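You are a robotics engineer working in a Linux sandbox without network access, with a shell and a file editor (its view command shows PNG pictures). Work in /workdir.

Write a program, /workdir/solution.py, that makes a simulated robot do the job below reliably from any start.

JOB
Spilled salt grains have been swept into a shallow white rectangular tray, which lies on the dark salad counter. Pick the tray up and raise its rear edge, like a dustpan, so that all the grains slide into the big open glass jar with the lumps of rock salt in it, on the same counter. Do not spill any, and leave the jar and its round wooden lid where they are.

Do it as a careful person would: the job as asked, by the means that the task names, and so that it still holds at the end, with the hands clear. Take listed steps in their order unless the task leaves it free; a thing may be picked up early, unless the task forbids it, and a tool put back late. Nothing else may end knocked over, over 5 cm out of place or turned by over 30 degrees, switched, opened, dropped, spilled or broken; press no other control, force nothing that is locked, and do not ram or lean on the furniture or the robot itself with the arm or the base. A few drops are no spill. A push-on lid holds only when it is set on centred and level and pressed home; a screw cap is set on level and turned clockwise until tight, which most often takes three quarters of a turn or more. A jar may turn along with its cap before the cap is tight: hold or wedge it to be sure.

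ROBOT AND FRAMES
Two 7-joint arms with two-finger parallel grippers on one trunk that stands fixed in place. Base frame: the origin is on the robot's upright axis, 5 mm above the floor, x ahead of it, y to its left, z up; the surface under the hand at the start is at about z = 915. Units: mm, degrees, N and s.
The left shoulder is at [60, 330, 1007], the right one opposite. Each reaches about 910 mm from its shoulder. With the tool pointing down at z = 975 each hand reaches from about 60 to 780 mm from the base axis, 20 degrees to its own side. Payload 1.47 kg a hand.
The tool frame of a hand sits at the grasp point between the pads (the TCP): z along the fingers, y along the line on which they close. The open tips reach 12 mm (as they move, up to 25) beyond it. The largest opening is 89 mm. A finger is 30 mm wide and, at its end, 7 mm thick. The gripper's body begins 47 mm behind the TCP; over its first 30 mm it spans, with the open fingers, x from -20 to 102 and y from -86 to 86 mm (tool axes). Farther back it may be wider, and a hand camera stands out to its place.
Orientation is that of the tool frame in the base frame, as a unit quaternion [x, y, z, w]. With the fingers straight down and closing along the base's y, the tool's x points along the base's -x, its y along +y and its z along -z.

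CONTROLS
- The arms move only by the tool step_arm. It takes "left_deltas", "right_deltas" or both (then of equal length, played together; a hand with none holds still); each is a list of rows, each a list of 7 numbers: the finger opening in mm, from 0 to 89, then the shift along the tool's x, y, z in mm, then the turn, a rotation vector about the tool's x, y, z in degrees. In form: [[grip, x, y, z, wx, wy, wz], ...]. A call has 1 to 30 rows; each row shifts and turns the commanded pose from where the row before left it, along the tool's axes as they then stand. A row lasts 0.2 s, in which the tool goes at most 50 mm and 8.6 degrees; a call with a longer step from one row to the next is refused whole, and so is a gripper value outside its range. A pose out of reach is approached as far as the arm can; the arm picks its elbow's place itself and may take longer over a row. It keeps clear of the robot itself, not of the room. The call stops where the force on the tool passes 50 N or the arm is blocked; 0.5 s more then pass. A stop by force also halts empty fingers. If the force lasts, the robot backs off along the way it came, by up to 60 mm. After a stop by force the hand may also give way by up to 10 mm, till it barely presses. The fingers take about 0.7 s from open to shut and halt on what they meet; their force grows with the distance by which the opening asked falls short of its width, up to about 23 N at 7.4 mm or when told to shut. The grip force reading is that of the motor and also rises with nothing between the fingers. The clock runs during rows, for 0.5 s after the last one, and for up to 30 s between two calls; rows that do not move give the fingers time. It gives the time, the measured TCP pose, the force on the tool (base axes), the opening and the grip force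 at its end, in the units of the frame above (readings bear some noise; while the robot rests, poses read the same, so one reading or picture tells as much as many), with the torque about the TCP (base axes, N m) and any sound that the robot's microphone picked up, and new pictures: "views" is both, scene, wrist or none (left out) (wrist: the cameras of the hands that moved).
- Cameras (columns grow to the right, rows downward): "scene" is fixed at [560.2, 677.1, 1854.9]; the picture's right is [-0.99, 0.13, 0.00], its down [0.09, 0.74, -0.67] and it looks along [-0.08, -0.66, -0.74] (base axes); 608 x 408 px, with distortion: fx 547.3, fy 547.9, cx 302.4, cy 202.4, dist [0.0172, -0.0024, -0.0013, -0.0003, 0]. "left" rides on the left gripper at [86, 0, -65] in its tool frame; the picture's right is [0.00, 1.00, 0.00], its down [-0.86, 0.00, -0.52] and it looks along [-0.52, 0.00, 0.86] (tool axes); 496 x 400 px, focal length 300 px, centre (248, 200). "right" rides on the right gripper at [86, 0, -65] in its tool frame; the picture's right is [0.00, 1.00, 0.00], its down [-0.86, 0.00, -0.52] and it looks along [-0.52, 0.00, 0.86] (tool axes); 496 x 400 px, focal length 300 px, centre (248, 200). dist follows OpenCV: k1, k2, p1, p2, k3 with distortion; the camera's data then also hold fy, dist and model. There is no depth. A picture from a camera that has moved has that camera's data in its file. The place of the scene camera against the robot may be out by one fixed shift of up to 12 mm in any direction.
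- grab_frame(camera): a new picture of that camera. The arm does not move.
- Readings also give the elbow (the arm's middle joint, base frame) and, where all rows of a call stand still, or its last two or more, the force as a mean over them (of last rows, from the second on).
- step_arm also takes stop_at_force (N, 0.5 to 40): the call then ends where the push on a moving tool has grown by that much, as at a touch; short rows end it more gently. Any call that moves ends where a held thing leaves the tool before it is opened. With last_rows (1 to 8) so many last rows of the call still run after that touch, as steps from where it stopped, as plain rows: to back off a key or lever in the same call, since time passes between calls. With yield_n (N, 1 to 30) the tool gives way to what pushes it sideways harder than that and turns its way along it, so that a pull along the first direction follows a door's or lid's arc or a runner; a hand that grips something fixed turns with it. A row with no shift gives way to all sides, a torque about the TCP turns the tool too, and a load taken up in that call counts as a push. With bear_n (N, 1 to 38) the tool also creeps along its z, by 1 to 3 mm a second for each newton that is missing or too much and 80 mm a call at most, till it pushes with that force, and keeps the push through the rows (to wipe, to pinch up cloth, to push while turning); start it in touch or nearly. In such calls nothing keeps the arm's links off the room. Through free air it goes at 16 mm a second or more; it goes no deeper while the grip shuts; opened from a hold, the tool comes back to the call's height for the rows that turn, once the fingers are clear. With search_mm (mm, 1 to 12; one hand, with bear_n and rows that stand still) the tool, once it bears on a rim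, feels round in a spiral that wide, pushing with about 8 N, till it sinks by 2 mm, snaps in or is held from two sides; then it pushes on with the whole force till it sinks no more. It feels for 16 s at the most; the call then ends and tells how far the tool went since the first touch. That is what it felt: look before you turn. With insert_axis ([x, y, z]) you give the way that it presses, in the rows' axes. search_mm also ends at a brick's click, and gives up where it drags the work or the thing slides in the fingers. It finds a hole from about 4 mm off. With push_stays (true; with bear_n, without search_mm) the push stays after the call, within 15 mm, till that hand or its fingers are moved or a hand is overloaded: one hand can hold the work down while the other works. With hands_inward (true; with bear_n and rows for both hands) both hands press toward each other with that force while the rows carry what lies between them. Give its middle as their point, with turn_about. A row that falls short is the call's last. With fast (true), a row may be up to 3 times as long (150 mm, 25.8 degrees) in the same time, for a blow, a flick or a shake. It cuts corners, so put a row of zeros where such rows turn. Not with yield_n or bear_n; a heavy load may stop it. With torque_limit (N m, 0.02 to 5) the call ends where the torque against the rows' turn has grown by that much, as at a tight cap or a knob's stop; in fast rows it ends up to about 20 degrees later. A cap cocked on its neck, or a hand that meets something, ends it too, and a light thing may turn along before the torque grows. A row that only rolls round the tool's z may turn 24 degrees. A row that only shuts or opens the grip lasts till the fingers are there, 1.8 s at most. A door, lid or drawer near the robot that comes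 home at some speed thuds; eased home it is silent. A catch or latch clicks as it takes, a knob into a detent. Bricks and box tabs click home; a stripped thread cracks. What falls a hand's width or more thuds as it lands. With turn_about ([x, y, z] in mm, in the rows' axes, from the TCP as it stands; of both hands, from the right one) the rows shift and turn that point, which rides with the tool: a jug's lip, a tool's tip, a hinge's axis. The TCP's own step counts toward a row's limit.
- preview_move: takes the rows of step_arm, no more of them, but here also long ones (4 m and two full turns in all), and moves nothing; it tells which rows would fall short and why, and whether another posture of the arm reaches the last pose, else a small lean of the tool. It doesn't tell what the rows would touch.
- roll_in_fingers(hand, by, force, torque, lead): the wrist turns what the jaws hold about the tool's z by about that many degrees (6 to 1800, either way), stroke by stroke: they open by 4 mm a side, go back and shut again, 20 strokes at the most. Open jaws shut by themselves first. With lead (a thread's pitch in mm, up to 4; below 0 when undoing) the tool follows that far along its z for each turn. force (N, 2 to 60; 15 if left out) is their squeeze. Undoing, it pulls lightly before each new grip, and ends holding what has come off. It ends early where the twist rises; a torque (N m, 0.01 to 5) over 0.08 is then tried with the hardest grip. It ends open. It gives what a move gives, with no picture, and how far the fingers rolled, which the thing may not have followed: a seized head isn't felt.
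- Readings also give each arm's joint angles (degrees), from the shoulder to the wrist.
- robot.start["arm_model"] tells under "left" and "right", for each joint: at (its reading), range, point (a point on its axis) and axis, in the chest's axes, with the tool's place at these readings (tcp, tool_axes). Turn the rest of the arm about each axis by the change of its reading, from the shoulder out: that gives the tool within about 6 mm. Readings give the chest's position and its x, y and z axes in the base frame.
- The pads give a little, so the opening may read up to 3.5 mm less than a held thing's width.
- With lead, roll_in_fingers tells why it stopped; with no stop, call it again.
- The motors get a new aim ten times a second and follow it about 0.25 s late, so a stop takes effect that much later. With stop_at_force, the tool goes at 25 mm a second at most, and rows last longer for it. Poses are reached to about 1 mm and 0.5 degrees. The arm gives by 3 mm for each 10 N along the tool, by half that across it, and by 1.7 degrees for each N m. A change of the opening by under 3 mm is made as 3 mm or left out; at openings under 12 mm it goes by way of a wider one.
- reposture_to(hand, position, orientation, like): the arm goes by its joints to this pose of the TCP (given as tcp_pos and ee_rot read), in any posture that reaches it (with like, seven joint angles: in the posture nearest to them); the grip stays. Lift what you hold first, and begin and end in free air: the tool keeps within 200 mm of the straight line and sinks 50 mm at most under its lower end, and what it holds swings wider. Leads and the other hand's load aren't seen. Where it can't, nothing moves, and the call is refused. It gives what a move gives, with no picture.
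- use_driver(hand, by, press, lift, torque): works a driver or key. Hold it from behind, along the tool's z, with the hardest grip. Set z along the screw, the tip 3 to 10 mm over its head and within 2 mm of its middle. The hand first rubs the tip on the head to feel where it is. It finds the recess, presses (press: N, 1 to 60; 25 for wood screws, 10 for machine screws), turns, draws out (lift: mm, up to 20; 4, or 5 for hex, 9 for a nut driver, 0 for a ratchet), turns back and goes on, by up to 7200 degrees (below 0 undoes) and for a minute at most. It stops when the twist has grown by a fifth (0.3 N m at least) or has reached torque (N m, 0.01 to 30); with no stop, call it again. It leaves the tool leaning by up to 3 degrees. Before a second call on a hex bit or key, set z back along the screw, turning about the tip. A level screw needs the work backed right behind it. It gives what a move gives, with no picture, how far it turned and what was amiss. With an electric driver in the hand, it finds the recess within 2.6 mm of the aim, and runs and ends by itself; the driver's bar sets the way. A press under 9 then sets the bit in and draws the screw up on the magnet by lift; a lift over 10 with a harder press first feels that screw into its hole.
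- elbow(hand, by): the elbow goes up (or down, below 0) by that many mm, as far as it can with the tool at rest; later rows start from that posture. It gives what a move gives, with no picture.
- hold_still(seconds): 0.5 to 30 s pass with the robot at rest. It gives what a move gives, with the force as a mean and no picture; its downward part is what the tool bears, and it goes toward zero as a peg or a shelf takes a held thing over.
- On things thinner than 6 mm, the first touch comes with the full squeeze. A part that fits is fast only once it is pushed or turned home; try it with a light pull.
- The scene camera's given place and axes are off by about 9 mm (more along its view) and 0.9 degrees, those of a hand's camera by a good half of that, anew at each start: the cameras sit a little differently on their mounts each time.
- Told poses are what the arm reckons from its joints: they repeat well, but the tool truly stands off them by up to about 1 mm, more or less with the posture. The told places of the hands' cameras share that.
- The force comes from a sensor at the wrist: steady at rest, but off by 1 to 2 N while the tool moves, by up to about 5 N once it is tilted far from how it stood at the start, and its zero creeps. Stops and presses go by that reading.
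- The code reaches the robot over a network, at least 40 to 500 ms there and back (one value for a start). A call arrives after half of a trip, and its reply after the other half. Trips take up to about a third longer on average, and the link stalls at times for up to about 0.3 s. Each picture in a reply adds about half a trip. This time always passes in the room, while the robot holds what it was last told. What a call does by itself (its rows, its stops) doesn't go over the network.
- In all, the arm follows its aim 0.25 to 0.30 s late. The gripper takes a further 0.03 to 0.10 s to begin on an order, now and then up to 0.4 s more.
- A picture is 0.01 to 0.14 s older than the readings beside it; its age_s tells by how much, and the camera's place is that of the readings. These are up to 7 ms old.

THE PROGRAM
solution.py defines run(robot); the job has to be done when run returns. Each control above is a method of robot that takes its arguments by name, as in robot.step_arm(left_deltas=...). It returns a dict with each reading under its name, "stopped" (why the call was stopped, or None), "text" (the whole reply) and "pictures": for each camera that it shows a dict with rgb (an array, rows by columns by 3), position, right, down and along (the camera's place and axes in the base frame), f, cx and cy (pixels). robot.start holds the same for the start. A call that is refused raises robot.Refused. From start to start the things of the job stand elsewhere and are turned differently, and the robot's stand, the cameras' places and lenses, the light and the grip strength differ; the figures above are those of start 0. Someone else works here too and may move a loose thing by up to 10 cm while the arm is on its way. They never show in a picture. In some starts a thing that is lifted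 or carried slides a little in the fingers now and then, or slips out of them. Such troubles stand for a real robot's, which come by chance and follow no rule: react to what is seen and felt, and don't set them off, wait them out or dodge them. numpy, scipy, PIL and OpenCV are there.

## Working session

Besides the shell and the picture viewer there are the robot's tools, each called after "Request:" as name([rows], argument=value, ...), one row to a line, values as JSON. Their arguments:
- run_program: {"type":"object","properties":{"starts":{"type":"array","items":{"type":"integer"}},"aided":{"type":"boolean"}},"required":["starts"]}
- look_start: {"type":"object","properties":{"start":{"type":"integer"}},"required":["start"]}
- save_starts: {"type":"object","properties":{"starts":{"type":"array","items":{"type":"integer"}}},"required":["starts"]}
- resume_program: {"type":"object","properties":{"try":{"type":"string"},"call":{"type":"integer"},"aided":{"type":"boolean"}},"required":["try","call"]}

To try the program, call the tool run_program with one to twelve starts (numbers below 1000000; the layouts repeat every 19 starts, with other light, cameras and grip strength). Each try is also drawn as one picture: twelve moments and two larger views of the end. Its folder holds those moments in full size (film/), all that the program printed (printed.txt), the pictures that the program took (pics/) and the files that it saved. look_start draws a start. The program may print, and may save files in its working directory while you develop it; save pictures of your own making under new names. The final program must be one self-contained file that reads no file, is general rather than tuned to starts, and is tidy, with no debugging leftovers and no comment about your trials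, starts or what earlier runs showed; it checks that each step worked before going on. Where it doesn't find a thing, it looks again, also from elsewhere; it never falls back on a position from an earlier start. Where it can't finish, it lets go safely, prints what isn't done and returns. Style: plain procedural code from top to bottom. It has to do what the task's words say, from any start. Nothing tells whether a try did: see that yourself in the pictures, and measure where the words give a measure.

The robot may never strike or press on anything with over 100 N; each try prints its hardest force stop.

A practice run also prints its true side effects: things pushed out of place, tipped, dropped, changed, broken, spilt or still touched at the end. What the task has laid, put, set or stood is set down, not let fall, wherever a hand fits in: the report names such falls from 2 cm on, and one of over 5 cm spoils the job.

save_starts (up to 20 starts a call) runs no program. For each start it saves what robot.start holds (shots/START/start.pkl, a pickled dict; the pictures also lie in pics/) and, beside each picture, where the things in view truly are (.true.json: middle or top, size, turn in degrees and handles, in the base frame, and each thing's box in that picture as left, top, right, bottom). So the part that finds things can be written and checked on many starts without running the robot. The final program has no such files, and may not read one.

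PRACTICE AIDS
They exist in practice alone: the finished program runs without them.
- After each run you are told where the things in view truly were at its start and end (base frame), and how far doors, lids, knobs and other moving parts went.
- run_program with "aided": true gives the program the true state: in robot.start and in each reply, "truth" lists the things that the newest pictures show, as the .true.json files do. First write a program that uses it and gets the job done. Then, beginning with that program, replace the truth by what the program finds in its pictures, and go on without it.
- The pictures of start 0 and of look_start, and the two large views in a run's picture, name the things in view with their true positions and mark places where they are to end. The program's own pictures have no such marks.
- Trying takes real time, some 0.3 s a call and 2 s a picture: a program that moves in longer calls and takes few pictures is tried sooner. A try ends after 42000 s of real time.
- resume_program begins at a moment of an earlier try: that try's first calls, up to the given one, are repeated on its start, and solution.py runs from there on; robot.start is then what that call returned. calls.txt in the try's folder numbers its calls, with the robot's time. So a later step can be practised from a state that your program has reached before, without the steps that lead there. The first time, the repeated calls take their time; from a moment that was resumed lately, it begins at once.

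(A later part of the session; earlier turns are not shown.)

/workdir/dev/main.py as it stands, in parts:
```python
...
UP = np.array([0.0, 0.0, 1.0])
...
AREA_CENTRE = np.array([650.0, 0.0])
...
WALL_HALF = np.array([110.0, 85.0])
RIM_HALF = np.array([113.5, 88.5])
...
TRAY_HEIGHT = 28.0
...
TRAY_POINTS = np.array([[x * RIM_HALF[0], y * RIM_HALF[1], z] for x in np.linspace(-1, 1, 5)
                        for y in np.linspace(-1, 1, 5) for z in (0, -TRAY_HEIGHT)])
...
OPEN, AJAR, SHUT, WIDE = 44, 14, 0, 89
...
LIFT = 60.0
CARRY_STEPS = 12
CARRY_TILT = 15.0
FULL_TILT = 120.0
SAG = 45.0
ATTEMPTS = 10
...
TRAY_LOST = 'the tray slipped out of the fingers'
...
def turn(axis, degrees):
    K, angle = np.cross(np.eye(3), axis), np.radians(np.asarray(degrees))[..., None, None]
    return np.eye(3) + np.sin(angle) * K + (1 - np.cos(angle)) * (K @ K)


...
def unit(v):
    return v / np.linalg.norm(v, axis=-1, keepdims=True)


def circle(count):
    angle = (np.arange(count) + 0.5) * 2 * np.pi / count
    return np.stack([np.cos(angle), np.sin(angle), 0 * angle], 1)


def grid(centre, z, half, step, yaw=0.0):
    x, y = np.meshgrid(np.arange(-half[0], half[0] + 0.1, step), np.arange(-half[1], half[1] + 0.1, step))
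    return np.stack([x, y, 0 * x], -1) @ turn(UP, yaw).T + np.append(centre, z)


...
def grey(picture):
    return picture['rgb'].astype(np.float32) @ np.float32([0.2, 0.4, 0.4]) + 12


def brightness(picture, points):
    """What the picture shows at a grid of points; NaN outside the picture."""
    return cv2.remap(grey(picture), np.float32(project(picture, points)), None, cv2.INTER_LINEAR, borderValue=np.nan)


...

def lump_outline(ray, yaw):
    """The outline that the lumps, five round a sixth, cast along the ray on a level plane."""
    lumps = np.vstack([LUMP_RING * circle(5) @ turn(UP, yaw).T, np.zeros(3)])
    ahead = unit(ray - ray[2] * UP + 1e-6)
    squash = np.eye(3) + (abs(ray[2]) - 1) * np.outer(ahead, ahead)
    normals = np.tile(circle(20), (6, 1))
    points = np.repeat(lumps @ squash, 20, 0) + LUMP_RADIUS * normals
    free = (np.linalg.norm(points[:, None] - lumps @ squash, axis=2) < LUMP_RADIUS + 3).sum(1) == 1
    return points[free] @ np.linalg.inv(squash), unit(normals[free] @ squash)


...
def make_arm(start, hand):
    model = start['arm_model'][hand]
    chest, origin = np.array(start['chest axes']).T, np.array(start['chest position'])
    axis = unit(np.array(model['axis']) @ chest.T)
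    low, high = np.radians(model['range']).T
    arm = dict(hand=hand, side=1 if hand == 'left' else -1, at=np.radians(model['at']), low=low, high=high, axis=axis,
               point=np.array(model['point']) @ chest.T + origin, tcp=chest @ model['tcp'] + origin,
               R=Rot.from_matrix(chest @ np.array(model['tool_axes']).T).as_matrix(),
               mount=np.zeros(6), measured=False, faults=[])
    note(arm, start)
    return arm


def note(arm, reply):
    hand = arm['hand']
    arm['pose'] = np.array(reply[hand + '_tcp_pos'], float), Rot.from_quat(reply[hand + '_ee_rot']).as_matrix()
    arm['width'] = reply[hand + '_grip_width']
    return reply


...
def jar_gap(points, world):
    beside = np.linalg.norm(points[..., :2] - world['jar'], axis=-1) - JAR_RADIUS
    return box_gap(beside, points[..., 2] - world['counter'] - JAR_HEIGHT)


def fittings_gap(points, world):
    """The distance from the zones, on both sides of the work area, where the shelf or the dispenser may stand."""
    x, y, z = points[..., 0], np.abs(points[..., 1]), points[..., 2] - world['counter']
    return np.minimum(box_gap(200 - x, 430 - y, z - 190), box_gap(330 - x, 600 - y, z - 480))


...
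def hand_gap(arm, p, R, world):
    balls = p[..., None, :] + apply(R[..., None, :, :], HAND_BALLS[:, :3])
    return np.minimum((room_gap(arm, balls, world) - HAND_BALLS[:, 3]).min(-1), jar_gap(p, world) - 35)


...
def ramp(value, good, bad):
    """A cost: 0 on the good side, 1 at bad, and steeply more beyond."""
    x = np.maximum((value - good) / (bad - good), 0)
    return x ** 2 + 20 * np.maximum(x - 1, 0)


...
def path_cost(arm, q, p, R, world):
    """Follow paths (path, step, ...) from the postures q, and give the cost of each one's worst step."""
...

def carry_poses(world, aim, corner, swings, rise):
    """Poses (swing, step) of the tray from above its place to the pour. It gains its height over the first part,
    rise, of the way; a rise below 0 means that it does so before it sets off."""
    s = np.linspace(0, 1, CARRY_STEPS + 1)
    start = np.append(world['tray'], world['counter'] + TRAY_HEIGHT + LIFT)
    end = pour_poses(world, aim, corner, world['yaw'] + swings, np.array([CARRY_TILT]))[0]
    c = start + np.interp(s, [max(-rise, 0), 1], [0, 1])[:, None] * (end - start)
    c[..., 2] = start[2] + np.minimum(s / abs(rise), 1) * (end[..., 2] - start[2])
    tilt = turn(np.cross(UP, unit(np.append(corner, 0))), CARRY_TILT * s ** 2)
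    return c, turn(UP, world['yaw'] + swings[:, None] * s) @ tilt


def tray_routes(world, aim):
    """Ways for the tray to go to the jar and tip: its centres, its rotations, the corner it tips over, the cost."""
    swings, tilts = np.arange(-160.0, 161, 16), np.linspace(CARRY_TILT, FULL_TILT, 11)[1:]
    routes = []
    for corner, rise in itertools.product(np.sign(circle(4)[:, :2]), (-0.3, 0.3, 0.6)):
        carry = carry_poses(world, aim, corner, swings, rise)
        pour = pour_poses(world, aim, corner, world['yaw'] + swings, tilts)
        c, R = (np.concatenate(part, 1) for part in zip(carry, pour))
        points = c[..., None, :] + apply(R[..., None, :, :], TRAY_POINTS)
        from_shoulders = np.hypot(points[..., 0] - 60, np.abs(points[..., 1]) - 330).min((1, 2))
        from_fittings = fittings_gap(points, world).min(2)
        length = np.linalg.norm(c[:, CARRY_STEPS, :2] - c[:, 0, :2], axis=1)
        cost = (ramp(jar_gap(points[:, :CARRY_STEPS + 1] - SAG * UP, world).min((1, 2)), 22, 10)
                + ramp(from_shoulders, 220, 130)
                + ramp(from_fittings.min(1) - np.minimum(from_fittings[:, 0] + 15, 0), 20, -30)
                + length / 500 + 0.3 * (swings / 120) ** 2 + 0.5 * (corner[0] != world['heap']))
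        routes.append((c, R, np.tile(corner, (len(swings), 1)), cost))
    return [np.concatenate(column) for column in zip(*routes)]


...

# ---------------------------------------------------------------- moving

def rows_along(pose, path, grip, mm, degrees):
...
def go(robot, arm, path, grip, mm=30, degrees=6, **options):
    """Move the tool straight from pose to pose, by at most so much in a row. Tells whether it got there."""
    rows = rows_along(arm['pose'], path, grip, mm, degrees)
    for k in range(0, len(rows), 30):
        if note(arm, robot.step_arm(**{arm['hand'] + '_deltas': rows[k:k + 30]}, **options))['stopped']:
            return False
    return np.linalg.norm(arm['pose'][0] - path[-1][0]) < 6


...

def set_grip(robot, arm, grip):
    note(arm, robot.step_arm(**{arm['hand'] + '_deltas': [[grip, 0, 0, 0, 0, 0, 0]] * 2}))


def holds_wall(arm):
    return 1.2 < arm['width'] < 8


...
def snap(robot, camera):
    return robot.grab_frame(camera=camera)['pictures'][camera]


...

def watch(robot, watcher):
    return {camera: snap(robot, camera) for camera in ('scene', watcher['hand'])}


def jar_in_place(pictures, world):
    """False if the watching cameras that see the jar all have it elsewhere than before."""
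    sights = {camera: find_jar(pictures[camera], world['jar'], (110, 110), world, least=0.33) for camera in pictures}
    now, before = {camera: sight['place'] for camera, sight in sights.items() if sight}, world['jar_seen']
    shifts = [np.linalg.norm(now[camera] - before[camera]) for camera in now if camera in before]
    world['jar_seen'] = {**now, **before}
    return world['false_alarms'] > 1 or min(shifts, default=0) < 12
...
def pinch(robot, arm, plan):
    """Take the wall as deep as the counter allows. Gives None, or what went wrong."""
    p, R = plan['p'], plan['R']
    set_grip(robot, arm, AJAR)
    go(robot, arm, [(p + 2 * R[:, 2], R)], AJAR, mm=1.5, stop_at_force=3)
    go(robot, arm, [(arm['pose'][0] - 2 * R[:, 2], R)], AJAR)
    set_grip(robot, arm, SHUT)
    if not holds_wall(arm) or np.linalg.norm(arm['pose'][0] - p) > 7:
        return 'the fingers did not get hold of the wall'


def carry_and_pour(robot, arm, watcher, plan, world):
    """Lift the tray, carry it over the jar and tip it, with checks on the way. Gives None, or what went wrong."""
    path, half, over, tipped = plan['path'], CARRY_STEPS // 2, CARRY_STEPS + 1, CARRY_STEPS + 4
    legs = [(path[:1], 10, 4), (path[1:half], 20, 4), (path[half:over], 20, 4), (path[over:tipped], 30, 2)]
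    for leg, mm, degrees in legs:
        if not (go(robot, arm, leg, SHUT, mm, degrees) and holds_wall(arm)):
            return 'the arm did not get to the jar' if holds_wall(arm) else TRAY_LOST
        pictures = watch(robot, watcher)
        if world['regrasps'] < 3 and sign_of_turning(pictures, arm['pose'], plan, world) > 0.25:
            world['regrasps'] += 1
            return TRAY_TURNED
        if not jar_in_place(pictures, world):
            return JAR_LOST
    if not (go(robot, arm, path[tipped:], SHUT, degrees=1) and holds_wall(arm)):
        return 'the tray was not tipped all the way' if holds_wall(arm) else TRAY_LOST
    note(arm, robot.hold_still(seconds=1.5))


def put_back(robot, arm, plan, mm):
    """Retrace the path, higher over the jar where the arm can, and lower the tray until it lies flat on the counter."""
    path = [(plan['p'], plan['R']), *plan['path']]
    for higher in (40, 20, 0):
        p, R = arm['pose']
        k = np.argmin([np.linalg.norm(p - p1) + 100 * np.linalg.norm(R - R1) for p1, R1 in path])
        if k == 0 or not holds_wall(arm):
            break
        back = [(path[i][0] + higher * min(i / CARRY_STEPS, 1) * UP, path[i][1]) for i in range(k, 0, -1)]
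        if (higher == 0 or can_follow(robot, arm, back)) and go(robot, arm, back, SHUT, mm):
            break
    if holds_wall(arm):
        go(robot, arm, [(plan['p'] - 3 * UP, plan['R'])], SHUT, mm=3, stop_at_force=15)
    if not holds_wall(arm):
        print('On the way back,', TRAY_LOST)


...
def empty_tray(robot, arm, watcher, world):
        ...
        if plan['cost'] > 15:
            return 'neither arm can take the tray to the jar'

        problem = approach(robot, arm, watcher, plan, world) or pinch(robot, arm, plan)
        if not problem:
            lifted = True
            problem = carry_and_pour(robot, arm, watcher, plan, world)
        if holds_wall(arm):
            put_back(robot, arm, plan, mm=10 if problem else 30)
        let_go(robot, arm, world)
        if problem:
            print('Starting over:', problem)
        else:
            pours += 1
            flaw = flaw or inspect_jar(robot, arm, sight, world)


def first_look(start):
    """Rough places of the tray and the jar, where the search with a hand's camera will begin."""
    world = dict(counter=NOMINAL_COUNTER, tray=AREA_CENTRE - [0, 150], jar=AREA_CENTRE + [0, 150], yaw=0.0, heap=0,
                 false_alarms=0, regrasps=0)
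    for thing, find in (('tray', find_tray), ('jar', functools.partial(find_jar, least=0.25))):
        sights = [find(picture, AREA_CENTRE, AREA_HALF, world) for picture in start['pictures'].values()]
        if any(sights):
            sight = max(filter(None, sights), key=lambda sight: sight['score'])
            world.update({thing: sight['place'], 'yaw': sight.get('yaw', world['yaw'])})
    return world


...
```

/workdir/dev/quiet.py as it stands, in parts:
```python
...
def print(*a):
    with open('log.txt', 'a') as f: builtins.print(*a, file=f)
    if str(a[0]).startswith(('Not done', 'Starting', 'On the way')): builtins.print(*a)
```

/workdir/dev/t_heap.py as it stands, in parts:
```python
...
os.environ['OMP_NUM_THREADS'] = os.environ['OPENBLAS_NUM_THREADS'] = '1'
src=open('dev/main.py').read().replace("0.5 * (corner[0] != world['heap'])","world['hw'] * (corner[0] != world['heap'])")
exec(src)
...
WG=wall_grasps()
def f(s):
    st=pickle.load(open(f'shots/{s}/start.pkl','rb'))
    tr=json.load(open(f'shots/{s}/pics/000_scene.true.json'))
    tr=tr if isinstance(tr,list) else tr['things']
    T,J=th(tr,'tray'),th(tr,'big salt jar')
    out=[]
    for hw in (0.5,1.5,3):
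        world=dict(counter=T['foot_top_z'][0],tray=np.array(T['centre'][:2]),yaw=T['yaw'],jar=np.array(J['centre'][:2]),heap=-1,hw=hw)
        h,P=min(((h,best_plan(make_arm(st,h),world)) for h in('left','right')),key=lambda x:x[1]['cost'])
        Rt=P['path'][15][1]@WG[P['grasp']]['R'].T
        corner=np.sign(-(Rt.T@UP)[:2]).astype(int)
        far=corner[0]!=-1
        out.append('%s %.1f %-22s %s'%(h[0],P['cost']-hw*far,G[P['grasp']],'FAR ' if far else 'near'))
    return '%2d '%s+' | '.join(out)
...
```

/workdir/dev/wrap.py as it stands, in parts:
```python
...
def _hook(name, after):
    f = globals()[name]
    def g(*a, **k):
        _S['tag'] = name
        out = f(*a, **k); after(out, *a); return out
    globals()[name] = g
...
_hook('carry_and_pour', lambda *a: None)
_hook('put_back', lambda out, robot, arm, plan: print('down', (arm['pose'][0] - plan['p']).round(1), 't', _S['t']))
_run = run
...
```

View /workdir/dev/v.png

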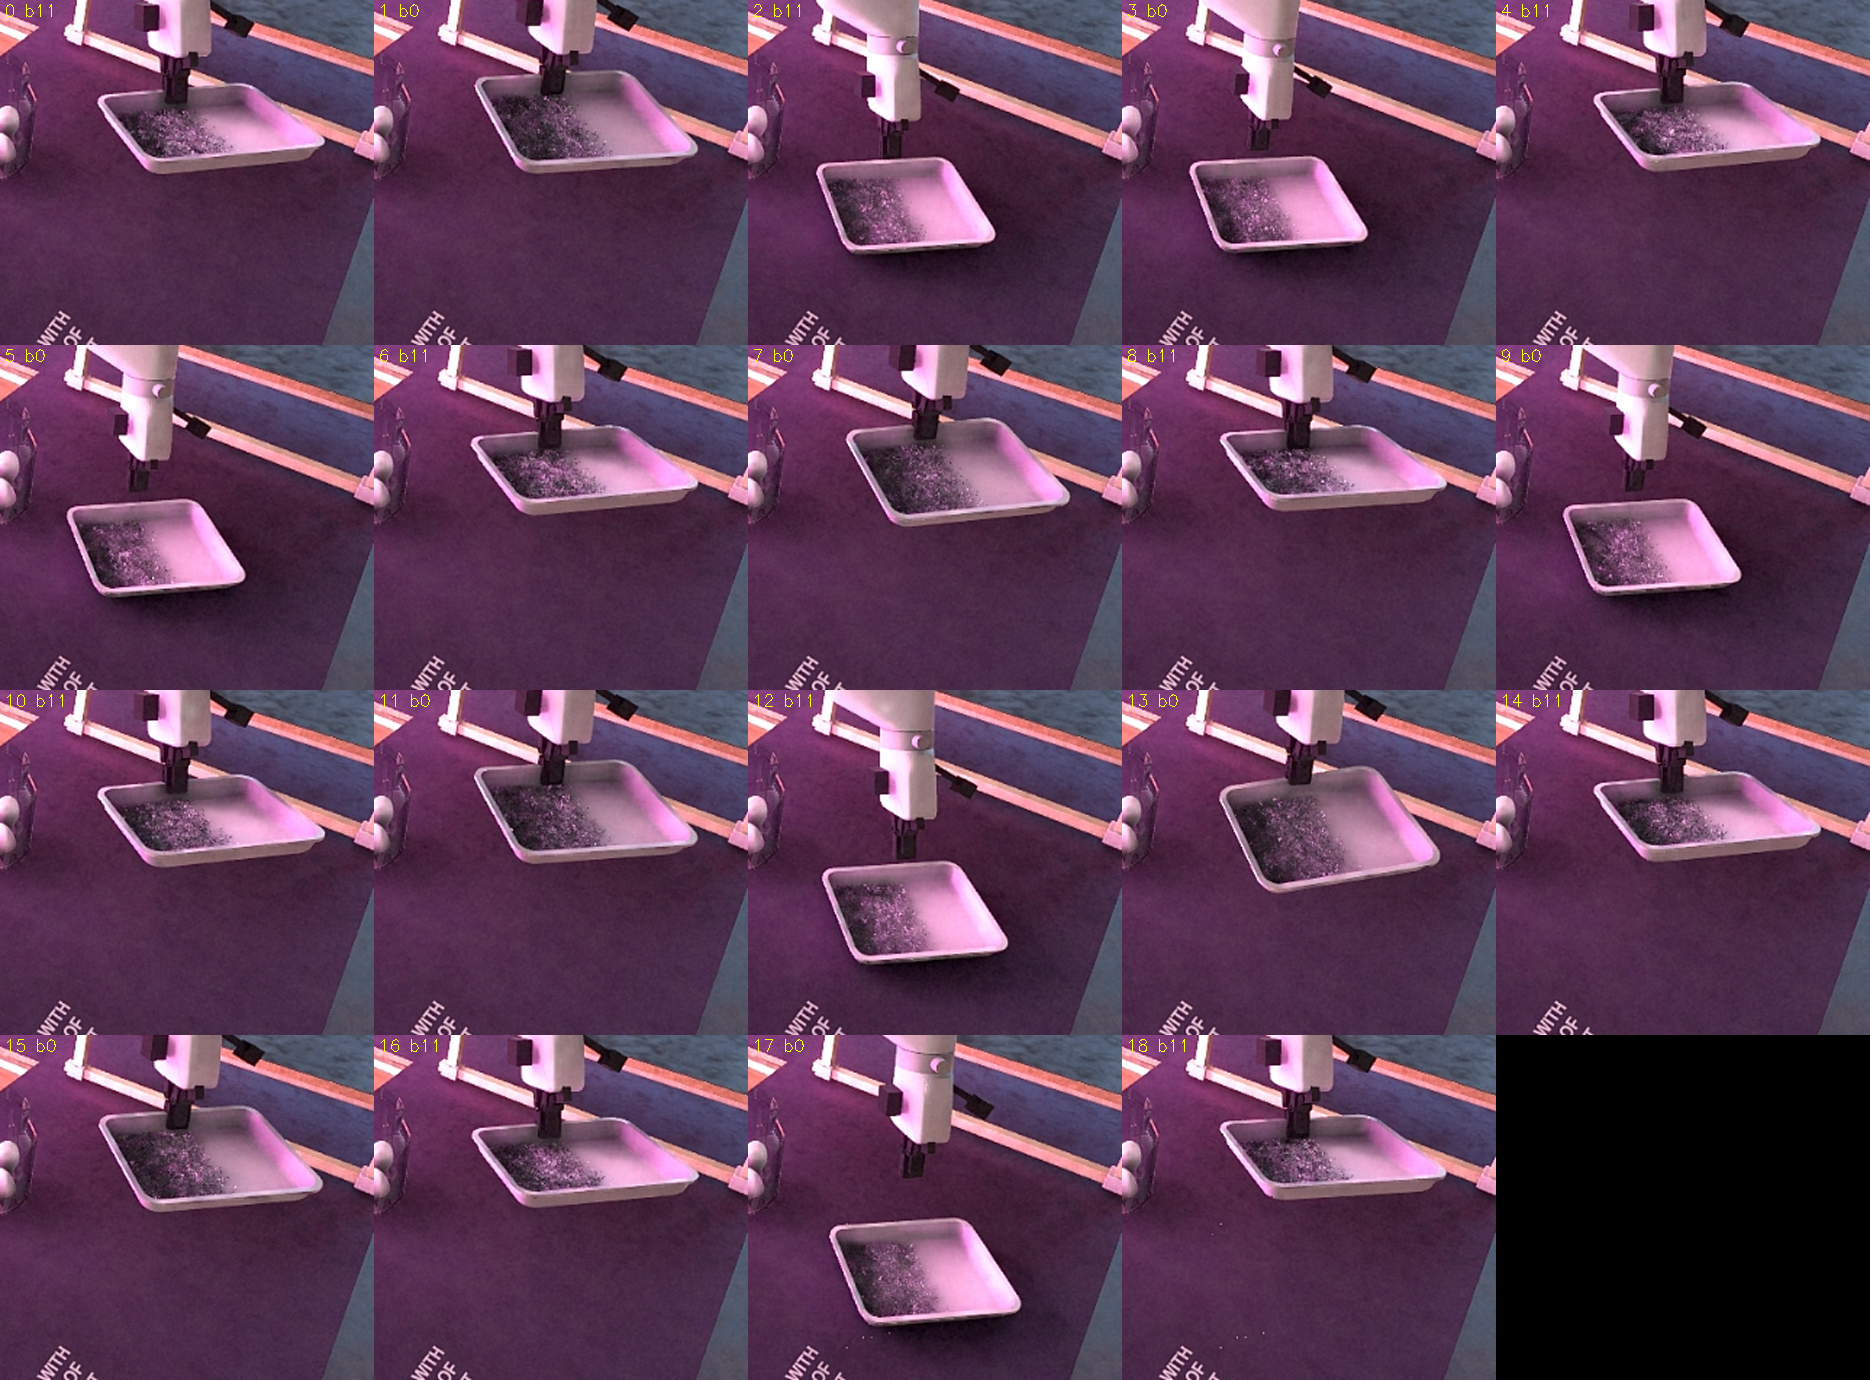

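```bash
cd /workdir && cat > dev/x_rock.py <<'EOF'


def run(robot):
    s = robot.start
    arm = dict(hand='left' if s['left_grip_width'] < 20 else 'right'); note(arm, s)
    h = arm['hand']
    def look(n):
        last = None
        for k in range(n):
            r = robot.grab_frame(camera=h)
            t = [t for t in r['truth'] if 'tray' in t['name']][0]
            now = cv2.GaussianBlur(np.log(grey(r['pictures'][h])), (0, 0), 2)
            print(t['centre'], t['tilt'], '' if last is None else (int((np.abs(now - last) > 0.1).sum()), round(float(np.abs(now - last).max()), 2)), end='; ')
            last = now
        print()
    print(s[h + '_wrist_force'], s['stopped'])
    look(3)
    set_grip(robot, arm, AJAR)
    look(4)
    set_grip(robot, arm, SHUT)
    print(arm['width'])
    p, R = arm['pose']
    go(robot, arm, [(p + 40 * UP, R)], SHUT, 10)
    print(arm['width']); look(1)
EOF
cat dev/main.py dev/x_rock.py > solution.py; sed -n '50,56p' runs/031_start3804/calls.txt;  sed -n '50,56p' runs/031_start3801/calls.txt
```

```text
50 100.1 s step_arm
51 103.0 s step_arm
52 108.1 s step_arm
53 109.8 s step_arm
54 110.9 s step_arm
55 112.2 s step_arm
56 114.9 s step_arm
50 92.3 s step_arm
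51 97.6 s step_arm
52 102.7 s step_arm
53 105.1 s step_arm
54 106.3 s step_arm
55 107.6 s step_arm
56 110.3 s step_arm
```

Request:
resume_program(try="031_start3806", call=52, aided=true)

```text
start 3806: the program ran to its end; ended at 118 s after 11 calls; force stops 0; side effects: pan is still touched; picture: runs/044_start3806/film.png
truly, at the start (base frame, mm): shallow salad tray middle [670.0, 228.0, 927.0], turned 46.0 degrees; big salt jar middle [390.0, 162.0, 1001.0], turned 0.0 degrees; wooden jar lid middle [330.0, -426.0, 934.0], turned 91.0 degrees; rock salt lump middle [346.0, 190.0, 946.0], turned 99.0 degrees; rock salt lump middle [350.0, 127.0, 946.0], turned 150.0 degrees; rock salt lump middle [389.0, 163.0, 946.0], turned -111.0 degrees; rock salt lump middle [405.0, 214.0, 946.0], turned 50.0 degrees
truly, at the end (base frame, mm): shallow salad tray middle [670.0, 226.0, 970.0], turned 46.0 degrees; big salt jar middle [390.0, 162.0, 1001.0], turned 0.0 degrees; rock salt lump middle [442.0, 163.0, 946.0], turned 0.0 degrees; rock salt lump middle [405.0, 214.0, 946.0], turned 50.0 degrees; rock salt lump middle [389.0, 163.0, 946.0], turned -111.0 degrees; rock salt lump middle [403.0, 114.0, 946.0], turned -160.0 degrees; rock salt lump middle [346.0, 190.0, 946.0], turned 99.0 degrees; rock salt lump middle [350.0, 127.0, 946.0], turned 150.0 degrees; wooden jar lid middle [330.0, -426.0, 934.0], turned 91.0 degrees
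[0.3, -0.4, 1.3] stopped in row 23 (left hand): the force on the tool changed by as much as was asked; the commanded pose now lies on the row's line, as far along as the tool got
[671.0, 225.0, 930.0] 2 ; [671.0, 225.0, 930.0] 2 (196851, 0.33); [671.0, 225.0, 930.0] 2 (177, 0.18); 
[673.0, 228.0, 935.0] 4 ; [672.0, 227.0, 935.0] 5 (20809, 1.25); [672.0, 229.0, 937.0] 5 (50198, 1.47); [673.0, 228.0, 938.0] 5 (60243, 1.4); 
2.8
2.8
[670.0, 226.0, 970.0] 1 ;
```

Request:
resume_program(try="031_start3800", call=52, aided=true)

```text
start 3800: the program ran to its end; ended at 114 s after 11 calls; force stops 0; side effects: pan is still touched; picture: runs/045_start3800/film.png
truly, at the start (base frame, mm): shallow salad tray middle [765.0, 84.0, 929.0], turned -127.0 degrees; big salt jar middle [428.0, 95.0, 1002.0], turned 174.0 degrees; rock salt lump middle [375.0, 100.0, 948.0], turned 174.0 degrees; rock salt lump middle [418.0, 146.0, 948.0], turned 14.0 degrees; rock salt lump middle [406.0, 46.0, 948.0], turned -136.0 degrees; rock salt lump middle [428.0, 95.0, 948.0], turned 64.0 degrees
truly, at the end (base frame, mm): shallow salad tray middle [770.0, 86.0, 964.0], turned -128.0 degrees; big salt jar middle [428.0, 95.0, 1002.0], turned 174.0 degrees; rock salt lump middle [474.0, 120.0, 948.0], turned -36.0 degrees; rock salt lump middle [467.0, 59.0, 948.0], turned -86.0 degrees; rock salt lump middle [428.0, 95.0, 948.0], turned 64.0 degrees; rock salt lump middle [418.0, 146.0, 948.0], turned 14.0 degrees; rock salt lump middle [406.0, 46.0, 948.0], turned -136.0 degrees; rock salt lump middle [375.0, 100.0, 948.0], turned 174.0 degrees; wooden jar lid middle [467.0, -233.0, 936.0], turned 94.0 degrees
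[0.2, -0.3, -0.1] stopped in row 21 (left hand): the force on the tool changed by as much as was asked; the commanded pose now lies on the row's line, as far along as the tool got
[771.0, 85.0, 929.0] 0 ; [771.0, 85.0, 929.0] 0 (196087, 0.22); [771.0, 85.0, 929.0] 0 (45, 0.12); 
[771.0, 85.0, 929.0] 0 ; [771.0, 85.0, 929.0] 0 (147, 0.21); [771.0, 85.0, 929.0] 0 (212, 0.13); [771.0, 85.0, 929.0] 0 (94, 0.13); 
2.8
3.2
[770.0, 86.0, 965.0] 3 ;
```

Request:
resume_program(try="031_start3804", call=52, aided=true)

```text
start 3804: the program ran to its end; ended at 115 s after 11 calls; force stops 0; side effects: pan is still touched; picture: runs/046_start3804/film.png
truly, at the start (base frame, mm): shallow salad tray middle [694.0, 247.0, 936.0], turned 137.0 degrees; big salt jar middle [540.0, -8.0, 1009.0], turned 6.0 degrees; wooden jar lid middle [359.0, -432.0, 943.0], turned 92.0 degrees; rock salt lump middle [501.0, -42.0, 955.0], turned 156.0 degrees
truly, at the end (base frame, mm): shallow salad tray middle [694.0, 246.0, 973.0], turned 137.0 degrees; big salt jar middle [540.0, -8.0, 1009.0], turned 6.0 degrees; rock salt lump middle [551.0, 44.0, 955.0], turned 56.0 degrees; rock salt lump middle [494.0, 19.0, 955.0], turned 106.0 degrees; rock salt lump middle [593.0, -2.0, 955.0], turned 6.0 degrees; rock salt lump middle [540.0, -9.0, 955.0], turned -104.0 degrees; rock salt lump middle [501.0, -42.0, 955.0], turned 156.0 degrees; rock salt lump middle [560.0, -55.0, 955.0], turned -154.0 degrees; wooden jar lid middle [359.0, -432.0, 943.0], turned 92.0 degrees
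[-1.2, -0.3, 4.0] None
[695.0, 246.0, 937.0] 1 ; [695.0, 246.0, 937.0] 1 (2810, 0.2); [695.0, 246.0, 937.0] 1 (66, 0.12); 
[695.0, 246.0, 936.0] 0 ; [695.0, 246.0, 936.0] 0 (306, 0.2); [695.0, 246.0, 936.0] 0 (1420, 0.28); [695.0, 246.0, 936.0] 0 (452, 0.17); 
2.7
2.7
[694.0, 246.0, 973.0] 0 ;
```

```bash
cd /workdir && cat > solution.py <<'EOF'
def run(robot):
    for k in range(6):
        r = robot.grab_frame(camera='left' if k % 2 else 'scene')
        T = [t for t in r['truth'] if 'tray' in t['name']]
        print(T and (T[0]['centre'], T[0]['yaw'], T[0]['tilt']), end='; ')
        if k > 1: robot.hold_still(seconds=1.5)
EOF
```

```text
(no output)
```

Request:
resume_program(try="031_start3800", call=53, aided=true)

```text
start 3800: the program ran to its end; ended at 119 s after 10 calls; force stops 0; side effects: none; picture: runs/047_start3800/film.png
truly, at the start (base frame, mm): shallow salad tray middle [765.0, 84.0, 929.0], turned -127.0 degrees; big salt jar middle [428.0, 95.0, 1002.0], turned 174.0 degrees; rock salt lump middle [375.0, 100.0, 948.0], turned 174.0 degrees; rock salt lump middle [418.0, 146.0, 948.0], turned 14.0 degrees; rock salt lump middle [406.0, 46.0, 948.0], turned -136.0 degrees; rock salt lump middle [428.0, 95.0, 948.0], turned 64.0 degrees
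truly, at the end (base frame, mm): shallow salad tray middle [771.0, 85.0, 929.0], turned -128.0 degrees; big salt jar middle [428.0, 95.0, 1002.0], turned 174.0 degrees; rock salt lump middle [474.0, 120.0, 948.0], turned -36.0 degrees; rock salt lump middle [467.0, 59.0, 948.0], turned -86.0 degrees; rock salt lump middle [428.0, 95.0, 948.0], turned 64.0 degrees; rock salt lump middle [418.0, 146.0, 948.0], turned 14.0 degrees; rock salt lump middle [406.0, 46.0, 948.0], turned -136.0 degrees; rock salt lump middle [375.0, 100.0, 948.0], turned 174.0 degrees; wooden jar lid middle [467.0, -233.0, 936.0], turned 94.0 degrees
([771.0, 85.0, 929.0], -128.0, 0); ([771.0, 85.0, 929.0], -128.0, 0); ([771.0, 85.0, 929.0], -128.0, 0); ([771.0, 85.0, 929.0], -128.0, 0); ([771.0, 85.0, 929.0], -128.0, 0); ([771.0, 85.0, 929.0], -128.0, 0);
```

Request:
resume_program(try="031_start3800", call=55, aided=true)

```text
start 3800: the program ran to its end; ended at 122 s after 10 calls; force stops 0; side effects: none; picture: runs/048_start3800/film.png
truly, at the start (base frame, mm): shallow salad tray middle [765.0, 84.0, 929.0], turned -127.0 degrees; big salt jar middle [428.0, 95.0, 1002.0], turned 174.0 degrees; rock salt lump middle [375.0, 100.0, 948.0], turned 174.0 degrees; rock salt lump middle [418.0, 146.0, 948.0], turned 14.0 degrees; rock salt lump middle [406.0, 46.0, 948.0], turned -136.0 degrees; rock salt lump middle [428.0, 95.0, 948.0], turned 64.0 degrees
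truly, at the end (base frame, mm): shallow salad tray middle [771.0, 85.0, 929.0], turned -128.0 degrees; big salt jar middle [428.0, 95.0, 1002.0], turned 174.0 degrees; rock salt lump middle [474.0, 120.0, 948.0], turned -36.0 degrees; rock salt lump middle [467.0, 59.0, 948.0], turned -86.0 degrees; rock salt lump middle [428.0, 95.0, 948.0], turned 64.0 degrees; rock salt lump middle [418.0, 146.0, 948.0], turned 14.0 degrees; rock salt lump middle [406.0, 46.0, 948.0], turned -136.0 degrees; rock salt lump middle [375.0, 100.0, 948.0], turned 174.0 degrees; wooden jar lid middle [467.0, -233.0, 936.0], turned 94.0 degrees
([771.0, 85.0, 929.0], -128.0, 0); ([771.0, 85.0, 929.0], -128.0, 0); ([771.0, 85.0, 929.0], -128.0, 0); ([771.0, 85.0, 929.0], -128.0, 0); ([771.0, 85.0, 929.0], -128.0, 0); ([771.0, 85.0, 929.0], -128.0, 0);
```

```bash
cd /workdir && python3 - <<'EOF'
s=open('dev/main.py').read()
def rep(a,b):
    global s
    assert s.count(a)==1,(s.count(a),a)
    s=s.replace(a,b)
rep("""CARRY_TILT = 15.0
FULL_TILT = 120.0
""","""CARRY_TILT, FIRST_TILT, FULL_TILT = -15.0, 15.0, 120.0
""")
rep("""    rise, of the way; a rise below 0 means that it does so before it sets off.\"\"\"
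""","""    rise, of the way; a rise below 0 means that it does so before it sets off. Its front is held up on the way,
    so that a jolt throws the grains inward.\"\"\"
""")
rep("np.array([CARRY_TILT]))[0]","np.array([FIRST_TILT]))[0]")
rep("""    c[..., 2] = start[2] + np.minimum(s / abs(rise), 1) * (end[..., 2] - start[2])
    tilt = turn(np.cross(UP, unit(np.append(corner, 0))), CARRY_TILT * s ** 2)
    return c, turn(UP, world['yaw'] + swings[:, None] * s) @ tilt
""","""    tilts = np.interp(s, [0, 0.17, 0.7, 1], [0, CARRY_TILT, CARRY_TILT, FIRST_TILT])
    dip = np.linalg.norm(WALL_HALF) * np.sin(np.radians(np.maximum(-tilts, 0)))
    c[..., 2] = start[2] + np.minimum(s / abs(rise), 1) * (end[..., 2] + dip - start[2])
    return c, turn(UP, world['yaw'] + swings[:, None] * s) @ turn(np.cross(UP, unit(np.append(corner, 0))), tilts)
""")
rep("np.linspace(CARRY_TILT, FULL_TILT, 11)","np.linspace(FIRST_TILT, FULL_TILT, 11)")
open('dev/main.py','w').write(s)
EOF
python3 dev/t_heap.py | cut -c1-82; python3 dev/t_rand.py dev/main.py 200; python3 dev/t_rand.py dev/main_v5.py 200 | head -1
```

```text
 0 l 1.9 ('-y', 0, 0, 1)        near | l 1.9 ('-y', 0, 0, 1)        near | l 1.9 (
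 1 r 3.4 ('-x', 0, -40, 1)      FAR  | r 3.4 ('-x', 0, -40, 1)      FAR  | l 5.6 (
 2 l 2.2 ('-y', -0.5, -15, 1)   near | l 2.2 ('-y', -0.5, -15, 1)   near | l 2.2 (
 3 r 2.4 ('+y', -0.5, -28, 1)   FAR  | r 3.3 ('+x', 0.5, 40, -1)    near | r 3.3 (
 4 l 1.1 ('+x', 0.5, 15, -1)    near | l 1.1 ('+x', 0.5, 15, -1)    near | l 1.1 (
 5 l 2.5 ('+x', 0, 15, 1)       near | l 2.5 ('+x', 0, 15, 1)       near | l 2.5 (
 6 l 1.6 ('+y', 0, 0, -1)       near | l 1.6 ('+y', 0, 0, -1)       near | l 1.6 (
 7 l 2.0 ('+y', 0.5, 15, -1)    near | l 2.0 ('+y', 0.5, 15, -1)    near | l 2.0 (
 8 l 2.5 ('+x', 0.5, 28, -1)    near | l 2.5 ('+x', 0.5, 28, -1)    near | l 2.5 (
 9 r 3.1 ('+y', -0.5, -40, 1)   FAR  | r 3.1 ('+y', -0.5, -40, 1)   FAR  | r 3.1 (
10 r 3.1 ('-x', -0.5, -40, 1)   FAR  | l 4.3 ('+x', 0.5, 40, -1)    near | r 4.2 (
11 l 1.2 ('-x', 0, 15, -1)      FAR  | l 1.8 ('+y', 0.5, 28, -1)    near | l 1.8 (
12 l 1.6 ('-y', 0.5, 0, 1)      FAR  | r 2.3 ('+x', -0.5, -28, 1)   near | r 2.3 (
13 l 1.6 ('+x', 0, 28, -1)      near | l 1.6 ('+x', 0, 28, -1)      near | l 1.6 (
14 r 1.8 ('-y', -0.5, -15, 1)   near | r 1.8 ('-y', -0.5, -15, 1)   near | r 1.8 (
15 r 3.3 ('-x', -0.5, -40, 1)   FAR  | r 3.3 ('-x', -0.5, -40, 1)   FAR  | r 4.6 (
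16 r 3.4 ('+x', -0.5, -40, 1)   near | r 3.4 ('+x', -0.5, -40, 1)   near | r 3.4 (
17 r 3.7 ('-x', -0.5, -40, 1)   FAR  | r 3.7 ('-x', -0.5, -40, 1)   FAR  | r 3.7 (
18 r 2.4 ('+x', -0.5, -28, 1)   near | r 2.4 ('+x', -0.5, -28, 1)   near | r 2.4 (
over 5/8/15: 12 7 5 of 200 time 0.7 max 1.9
4 [624. 214.] 154 [911. -65.] [79.  15.7]
56 [ 757. -318.] -95 [910. 112.] [inf inf]
79 [ 480. -301.] 122 [ 895. -222.] [inf 8.3]
119 [860. 175.] -171 [ 822. -178.] [8.8 inf]
174 [844. 244.] 14 [878. -44.] [18.7  inf]
176 [ 839. -228.] -50 [883. 185.] [inf inf]
190 [ 669. -273.] 140 [915.  77.] [inf inf]
over 5/8/15: 9 4 2 of 200 time 0.7 max 1.8
```

```bash
cd /workdir && cat dev/t_spill2.py; python3 - <<'EOF'
import cv2,numpy as np,glob
for d in ('044_start3806','045_start3800','046_start3804'):
    fs=sorted(glob.glob(f'runs/{d}/pics/*_left.png'))[-8:-1]
    F=np.array([cv2.GaussianBlur(np.log(cv2.imread(f).astype(np.float32)@np.float32([.4,.4,.2])+12),(0,0),2) for f in fs])
    C=np.diff(F,axis=0); C-=np.median(C,axis=(1,2),keepdims=True)
    print(d,[[int((np.abs(c)>t).sum()) for t in (0.15,0.25,0.4)] for c in C])
EOF
```

```text
import sys, glob, json, re
exec(open('dev/main.py').read())
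def load(f):
    d = json.load(open(f[:-3] + 'json'))
    d = {k: (np.array(v, float) if isinstance(v, list) else v) for k, v in d.items()}
    d['rgb'] = cv2.imread(f)[..., ::-1].copy(); d['file'] = f
    return d
def pair(d):
    P = [load(f) for f in sorted(glob.glob(d + '/pics/*.png')) if 'scene' not in f]
    after = P[-2]
    before = min(P[:-2][::-1], key=lambda p: round(np.linalg.norm(p['position'] - after['position']) / 3))
    return before, after, P[-1]
if __name__ == '__main__':
    b, a, t = pair(sys.argv[1])
    print(b['file'], a['file'], b['position'], a['position'], b['along'], a['along'])
    cv2.imwrite('dev/v.png', cv2.resize(np.hstack([b['rgb'], a['rgb']])[..., ::-1], None, fx=1.8, fy=1.8, interpolation=cv2.INTER_CUBIC))
044_start3806 [[4838, 0, 0], [0, 0, 0], [44078, 26953, 17671], [13086, 5270, 2365], [19859, 9164, 4475], [30948, 16755, 7234]]
045_start3800 [[0, 0, 0], [0, 0, 0], [22922, 17725, 13638], [16, 0, 0], [0, 0, 0], [0, 0, 0]]
046_start3804 [[0, 0, 0], [0, 0, 0], [32241, 22543, 14327], [50, 0, 0], [73, 0, 0], [0, 0, 0]]
```

```bash
cd /workdir && python3 - <<'EOF'
s=open('dev/main.py').read()
def rep(a,b):
    global s
    assert s.count(a)==1,(s.count(a),a)
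    s=s.replace(a,b)
rep("def carry_poses(world, aim, corner, swings, rise):","def carry_poses(world, aim, corner, swings, rise, tilt):")
rep("""    rise, of the way; a rise below 0 means that it does so before it sets off. Its front is held up on the way,
    so that a jolt throws the grains inward.\"\"\"
""","""    rise, of the way; a rise below 0 means that it does so before it sets off. A tilt below 0 holds its front up
    on the way, so that a jolt throws the grains inward.\"\"\"
""")
rep("[0, CARRY_TILT, CARRY_TILT, FIRST_TILT]","[0, tilt, tilt, FIRST_TILT]")
rep("""    for corner, rise in itertools.product(np.sign(circle(4)[:, :2]), (-0.3, 0.3, 0.6)):
        carry = carry_poses(world, aim, corner, swings, rise)
""","""    for corner, rise, tilt in itertools.product(np.sign(circle(4)[:, :2]), (-0.3, 0.3, 0.6), (CARRY_TILT, 0)):
        carry = carry_poses(world, aim, corner, swings, rise, tilt)
""")
rep("0.5 * (corner[0] != world['heap']))","(corner[0] != world['heap']) + 0.8 * (tilt == 0))")

# holding
rep("mount=np.zeros(6), measured=False, faults=[])","mount=np.zeros(6), measured=False, faults=[], grip=WIDE)")
rep("""    rows = rows_along(arm['pose'], path, grip, mm, degrees)
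    for k in range(0, len(rows), 30):
""","""    arm['grip'] = grip
    rows = rows_along(arm['pose'], path, grip, mm, degrees)
    for k in range(0, len(rows), 30):
""")
rep("""def set_grip(robot, arm, grip):
""","""def set_grip(robot, arm, grip):
    arm['grip'] = grip
""")
rep("    return 1.2 < arm['width'] < 8\n","    return arm['grip'] == SHUT and arm['width'] > 1.2\n")
rep("    if not holds_wall(arm) or np.linalg.norm(arm['pose'][0] - p) > 7:","    if not holds_wall(arm) or arm['width'] > 8 or np.linalg.norm(arm['pose'][0] - p) > 7:")

# setting down
rep('''def lump_outline(ray, yaw):''','''def clutter(picture, points):
    """How many points of a grid show an edge or a speck, or lie outside the picture."""
    level = np.log(brightness(picture, points))
    return level.size - np.sum(np.abs(level - cv2.GaussianBlur(level, (0, 0), 3)) < 0.15)


def lump_outline(ray, yaw):''')
rep('''# ---------------------------------------------------------------- moving
''','''def shift_to_bare_spot(arm, p, R, q, tried, world):
    """A level shift that takes the tray, pinched at (p, R), to bare counter away from the places tried, or None."""
    shifts = grid([0, 0], 0, (270, 270), 30).reshape(-1, 3)
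    places = world['tray'] + shifts[:, :2]
    ways = np.linspace(0 * shifts, shifts, 7, axis=1)[:, 1:]
    tray = np.append(world['tray'], world['counter'] + TRAY_HEIGHT) + TRAY_POINTS @ turn(UP, world['yaw']).T
    points, path_R = ways[:, :, None] + tray, np.tile(R, (*ways.shape[:2], 1, 1))
    patches = (grid(place, world['counter'], RIM_HALF + 15, 2, world['yaw']) for place in places)
    cost = (np.array([min(clutter(picture, patch) for picture in world['pictures']) for patch in patches]) / 100
            + ramp(np.minimum(jar_gap(points, world), fittings_gap(points, world)).min((1, 2)), 50, 15)
            + ramp(hand_gap(arm, p + ways, path_R, world).min(1), 40, 5)
            + path_cost(arm, np.tile(q, (len(ways), 1)), p + ways, path_R, world)
            + ramp(np.linalg.norm(places[:, None] - tried, axis=2).min(1), 200, 90)
            + np.linalg.norm(places - AREA_CENTRE, axis=1) / 200)
    if cost.min() < 8:
        return shifts[np.argmin(cost)]


# ---------------------------------------------------------------- moving
''')
rep('''def watch(robot, watcher):
    return {camera: snap(robot, camera) for camera in ('scene', watcher['hand'])}
''','''def watch(robot, watcher):
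    return {camera: snap(robot, camera) for camera in ('scene', watcher['hand'])}


def all_at_rest(robot, arm):
    """Whether nothing moves in front of the hand's camera."""
    levels = [cv2.GaussianBlur(np.log(grey(snap(robot, arm['hand']))), (0, 0), 2) for _ in range(3)]
    change = np.diff(levels, axis=0)
    return np.sum(np.abs(change - np.median(change, axis=(1, 2), keepdims=True)) > 0.25) < 300
''')
rep("""        pictures = watch(robot, watcher)
        if world['regrasps']""","""        pictures = watch(robot, watcher)
        world['pictures'] = list(pictures.values())
        if world['regrasps']""")
rep('''def put_back(robot, arm, plan, mm):
    """Retrace the path, higher over the jar where the arm can, and lower the tray until it lies flat on the counter."""
''','''def carry_back(robot, arm, plan, mm):
    """Retrace the path to above the tray's place, higher over the jar where the arm can."""
''')
rep('''    if holds_wall(arm):
        go(robot, arm, [(plan['p'] - 3 * UP, plan['R'])], SHUT, mm=3, stop_at_force=15)
    if not holds_wall(arm):
        print('On the way back,', TRAY_LOST)
''','''

def set_down(robot, arm, plan, world):
    """Lower the tray until it lies flat, and loosen the fingers. If it rocks, as on stray grains, try another spot."""
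    p, R, tried = plan['p'], plan['R'], []
    while holds_wall(arm):
        go(robot, arm, [(p - 3 * UP, R)], SHUT, mm=3, stop_at_force=15)
        if not holds_wall(arm):
            break
        set_grip(robot, arm, AJAR)
        tried.append(world['tray'])
        if len(tried) > 3 or all_at_rest(robot, arm):
            return
        print('The tray rocks where it was set down.')
        set_grip(robot, arm, SHUT)
        shift = shift_to_bare_spot(arm, p, R, plan['q'], tried, world)
        if shift is None:
            return
        go(robot, arm, [(p + LIFT * UP, R), (p + LIFT * UP + shift, R)], SHUT, mm=15)
        p, world['tray'] = p + shift, world['tray'] + shift[:2]
    print('On the way back,', TRAY_LOST)
''')
rep("""            put_back(robot, arm, plan, mm=10 if problem else 30)
""","""            carry_back(robot, arm, plan, mm=10 if problem else 30)
            set_down(robot, arm, plan, world)
""")
rep("false_alarms=0, regrasps=0)","false_alarms=0, regrasps=0, pictures=list(start['pictures'].values()))")
open('dev/main.py','w').write(s)
w=open('dev/wrap.py').read()
w=w.replace("_hook('put_back', lambda out, robot, arm, plan:","_hook('shift_to_bare_spot', lambda out, *a: print('shift', out))\n_hook('all_at_rest', lambda out, *a: print('rest', out))\n_hook('set_down', lambda out, robot, arm, plan, world:")
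open('dev/wrap.py','w').write(w)
t=open('dev/t_heap.py').read()
t=t.replace('''.replace("0.5 * (corner[0] != world['heap'])"''','''.replace("(corner[0] != world['heap'])"''').replace("(0.5,1.5,3)","(1,)")
t=t.replace("'FAR ' if far else 'near'))","('FAR ' if far else 'near')+' tilt %d'%round(np.degrees(np.arccos(min(1,(P['path'][4][1]@WG[P['grasp']]['R'].T)[2,2]))))))")
open('dev/t_heap.py','w').write(t)
EOF
python3 dev/t_heap.py | cut -c1-82; python3 dev/t_rand.py dev/main.py 200
```

```text
 0 l 1.9 ('-y', 0, 0, 1)        near tilt 15
 1 r 3.4 ('-x', 0, -40, 1)      FAR  tilt 15
 2 l 2.2 ('-y', -0.5, -15, 1)   near tilt 15
 3 r 3.3 ('+x', 0.5, 40, -1)    near tilt 15
 4 l 1.1 ('+x', 0.5, 15, -1)    near tilt 15
 5 l 2.5 ('+x', 0, 15, 1)       near tilt 15
 6 l 1.6 ('+y', 0, 0, -1)       near tilt 15
 7 l 2.0 ('+y', 0.5, 15, -1)    near tilt 15
 8 l 2.5 ('+x', 0.5, 28, -1)    near tilt 15
 9 r 3.1 ('+y', -0.5, -40, 1)   FAR  tilt 15
10 r 4.0 ('+x', 0.5, 40, -1)    near tilt 0
11 l 1.8 ('+y', 0.5, 28, -1)    near tilt 15
12 r 2.3 ('+x', -0.5, -28, 1)   near tilt 15
13 l 1.6 ('+x', 0, 28, -1)      near tilt 15
14 r 1.8 ('-y', -0.5, -15, 1)   near tilt 15
15 r 3.3 ('-x', -0.5, -40, 1)   FAR  tilt 15
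16 r 3.4 ('+x', -0.5, -40, 1)   near tilt 15
17 r 3.7 ('-x', -0.5, -40, 1)   FAR  tilt 15
18 r 2.4 ('+x', -0.5, -28, 1)   near tilt 15
over 5/8/15: 15 4 2 of 200 time 1.2 max 2.8
56 [ 757. -318.] -95 [910. 112.] [11.9  inf]
79 [ 480. -301.] 122 [ 895. -222.] [inf 8.3]
174 [844. 244.] 14 [878. -44.] [19.2  inf]
176 [ 839. -228.] -50 [883. 185.] [inf inf]
```

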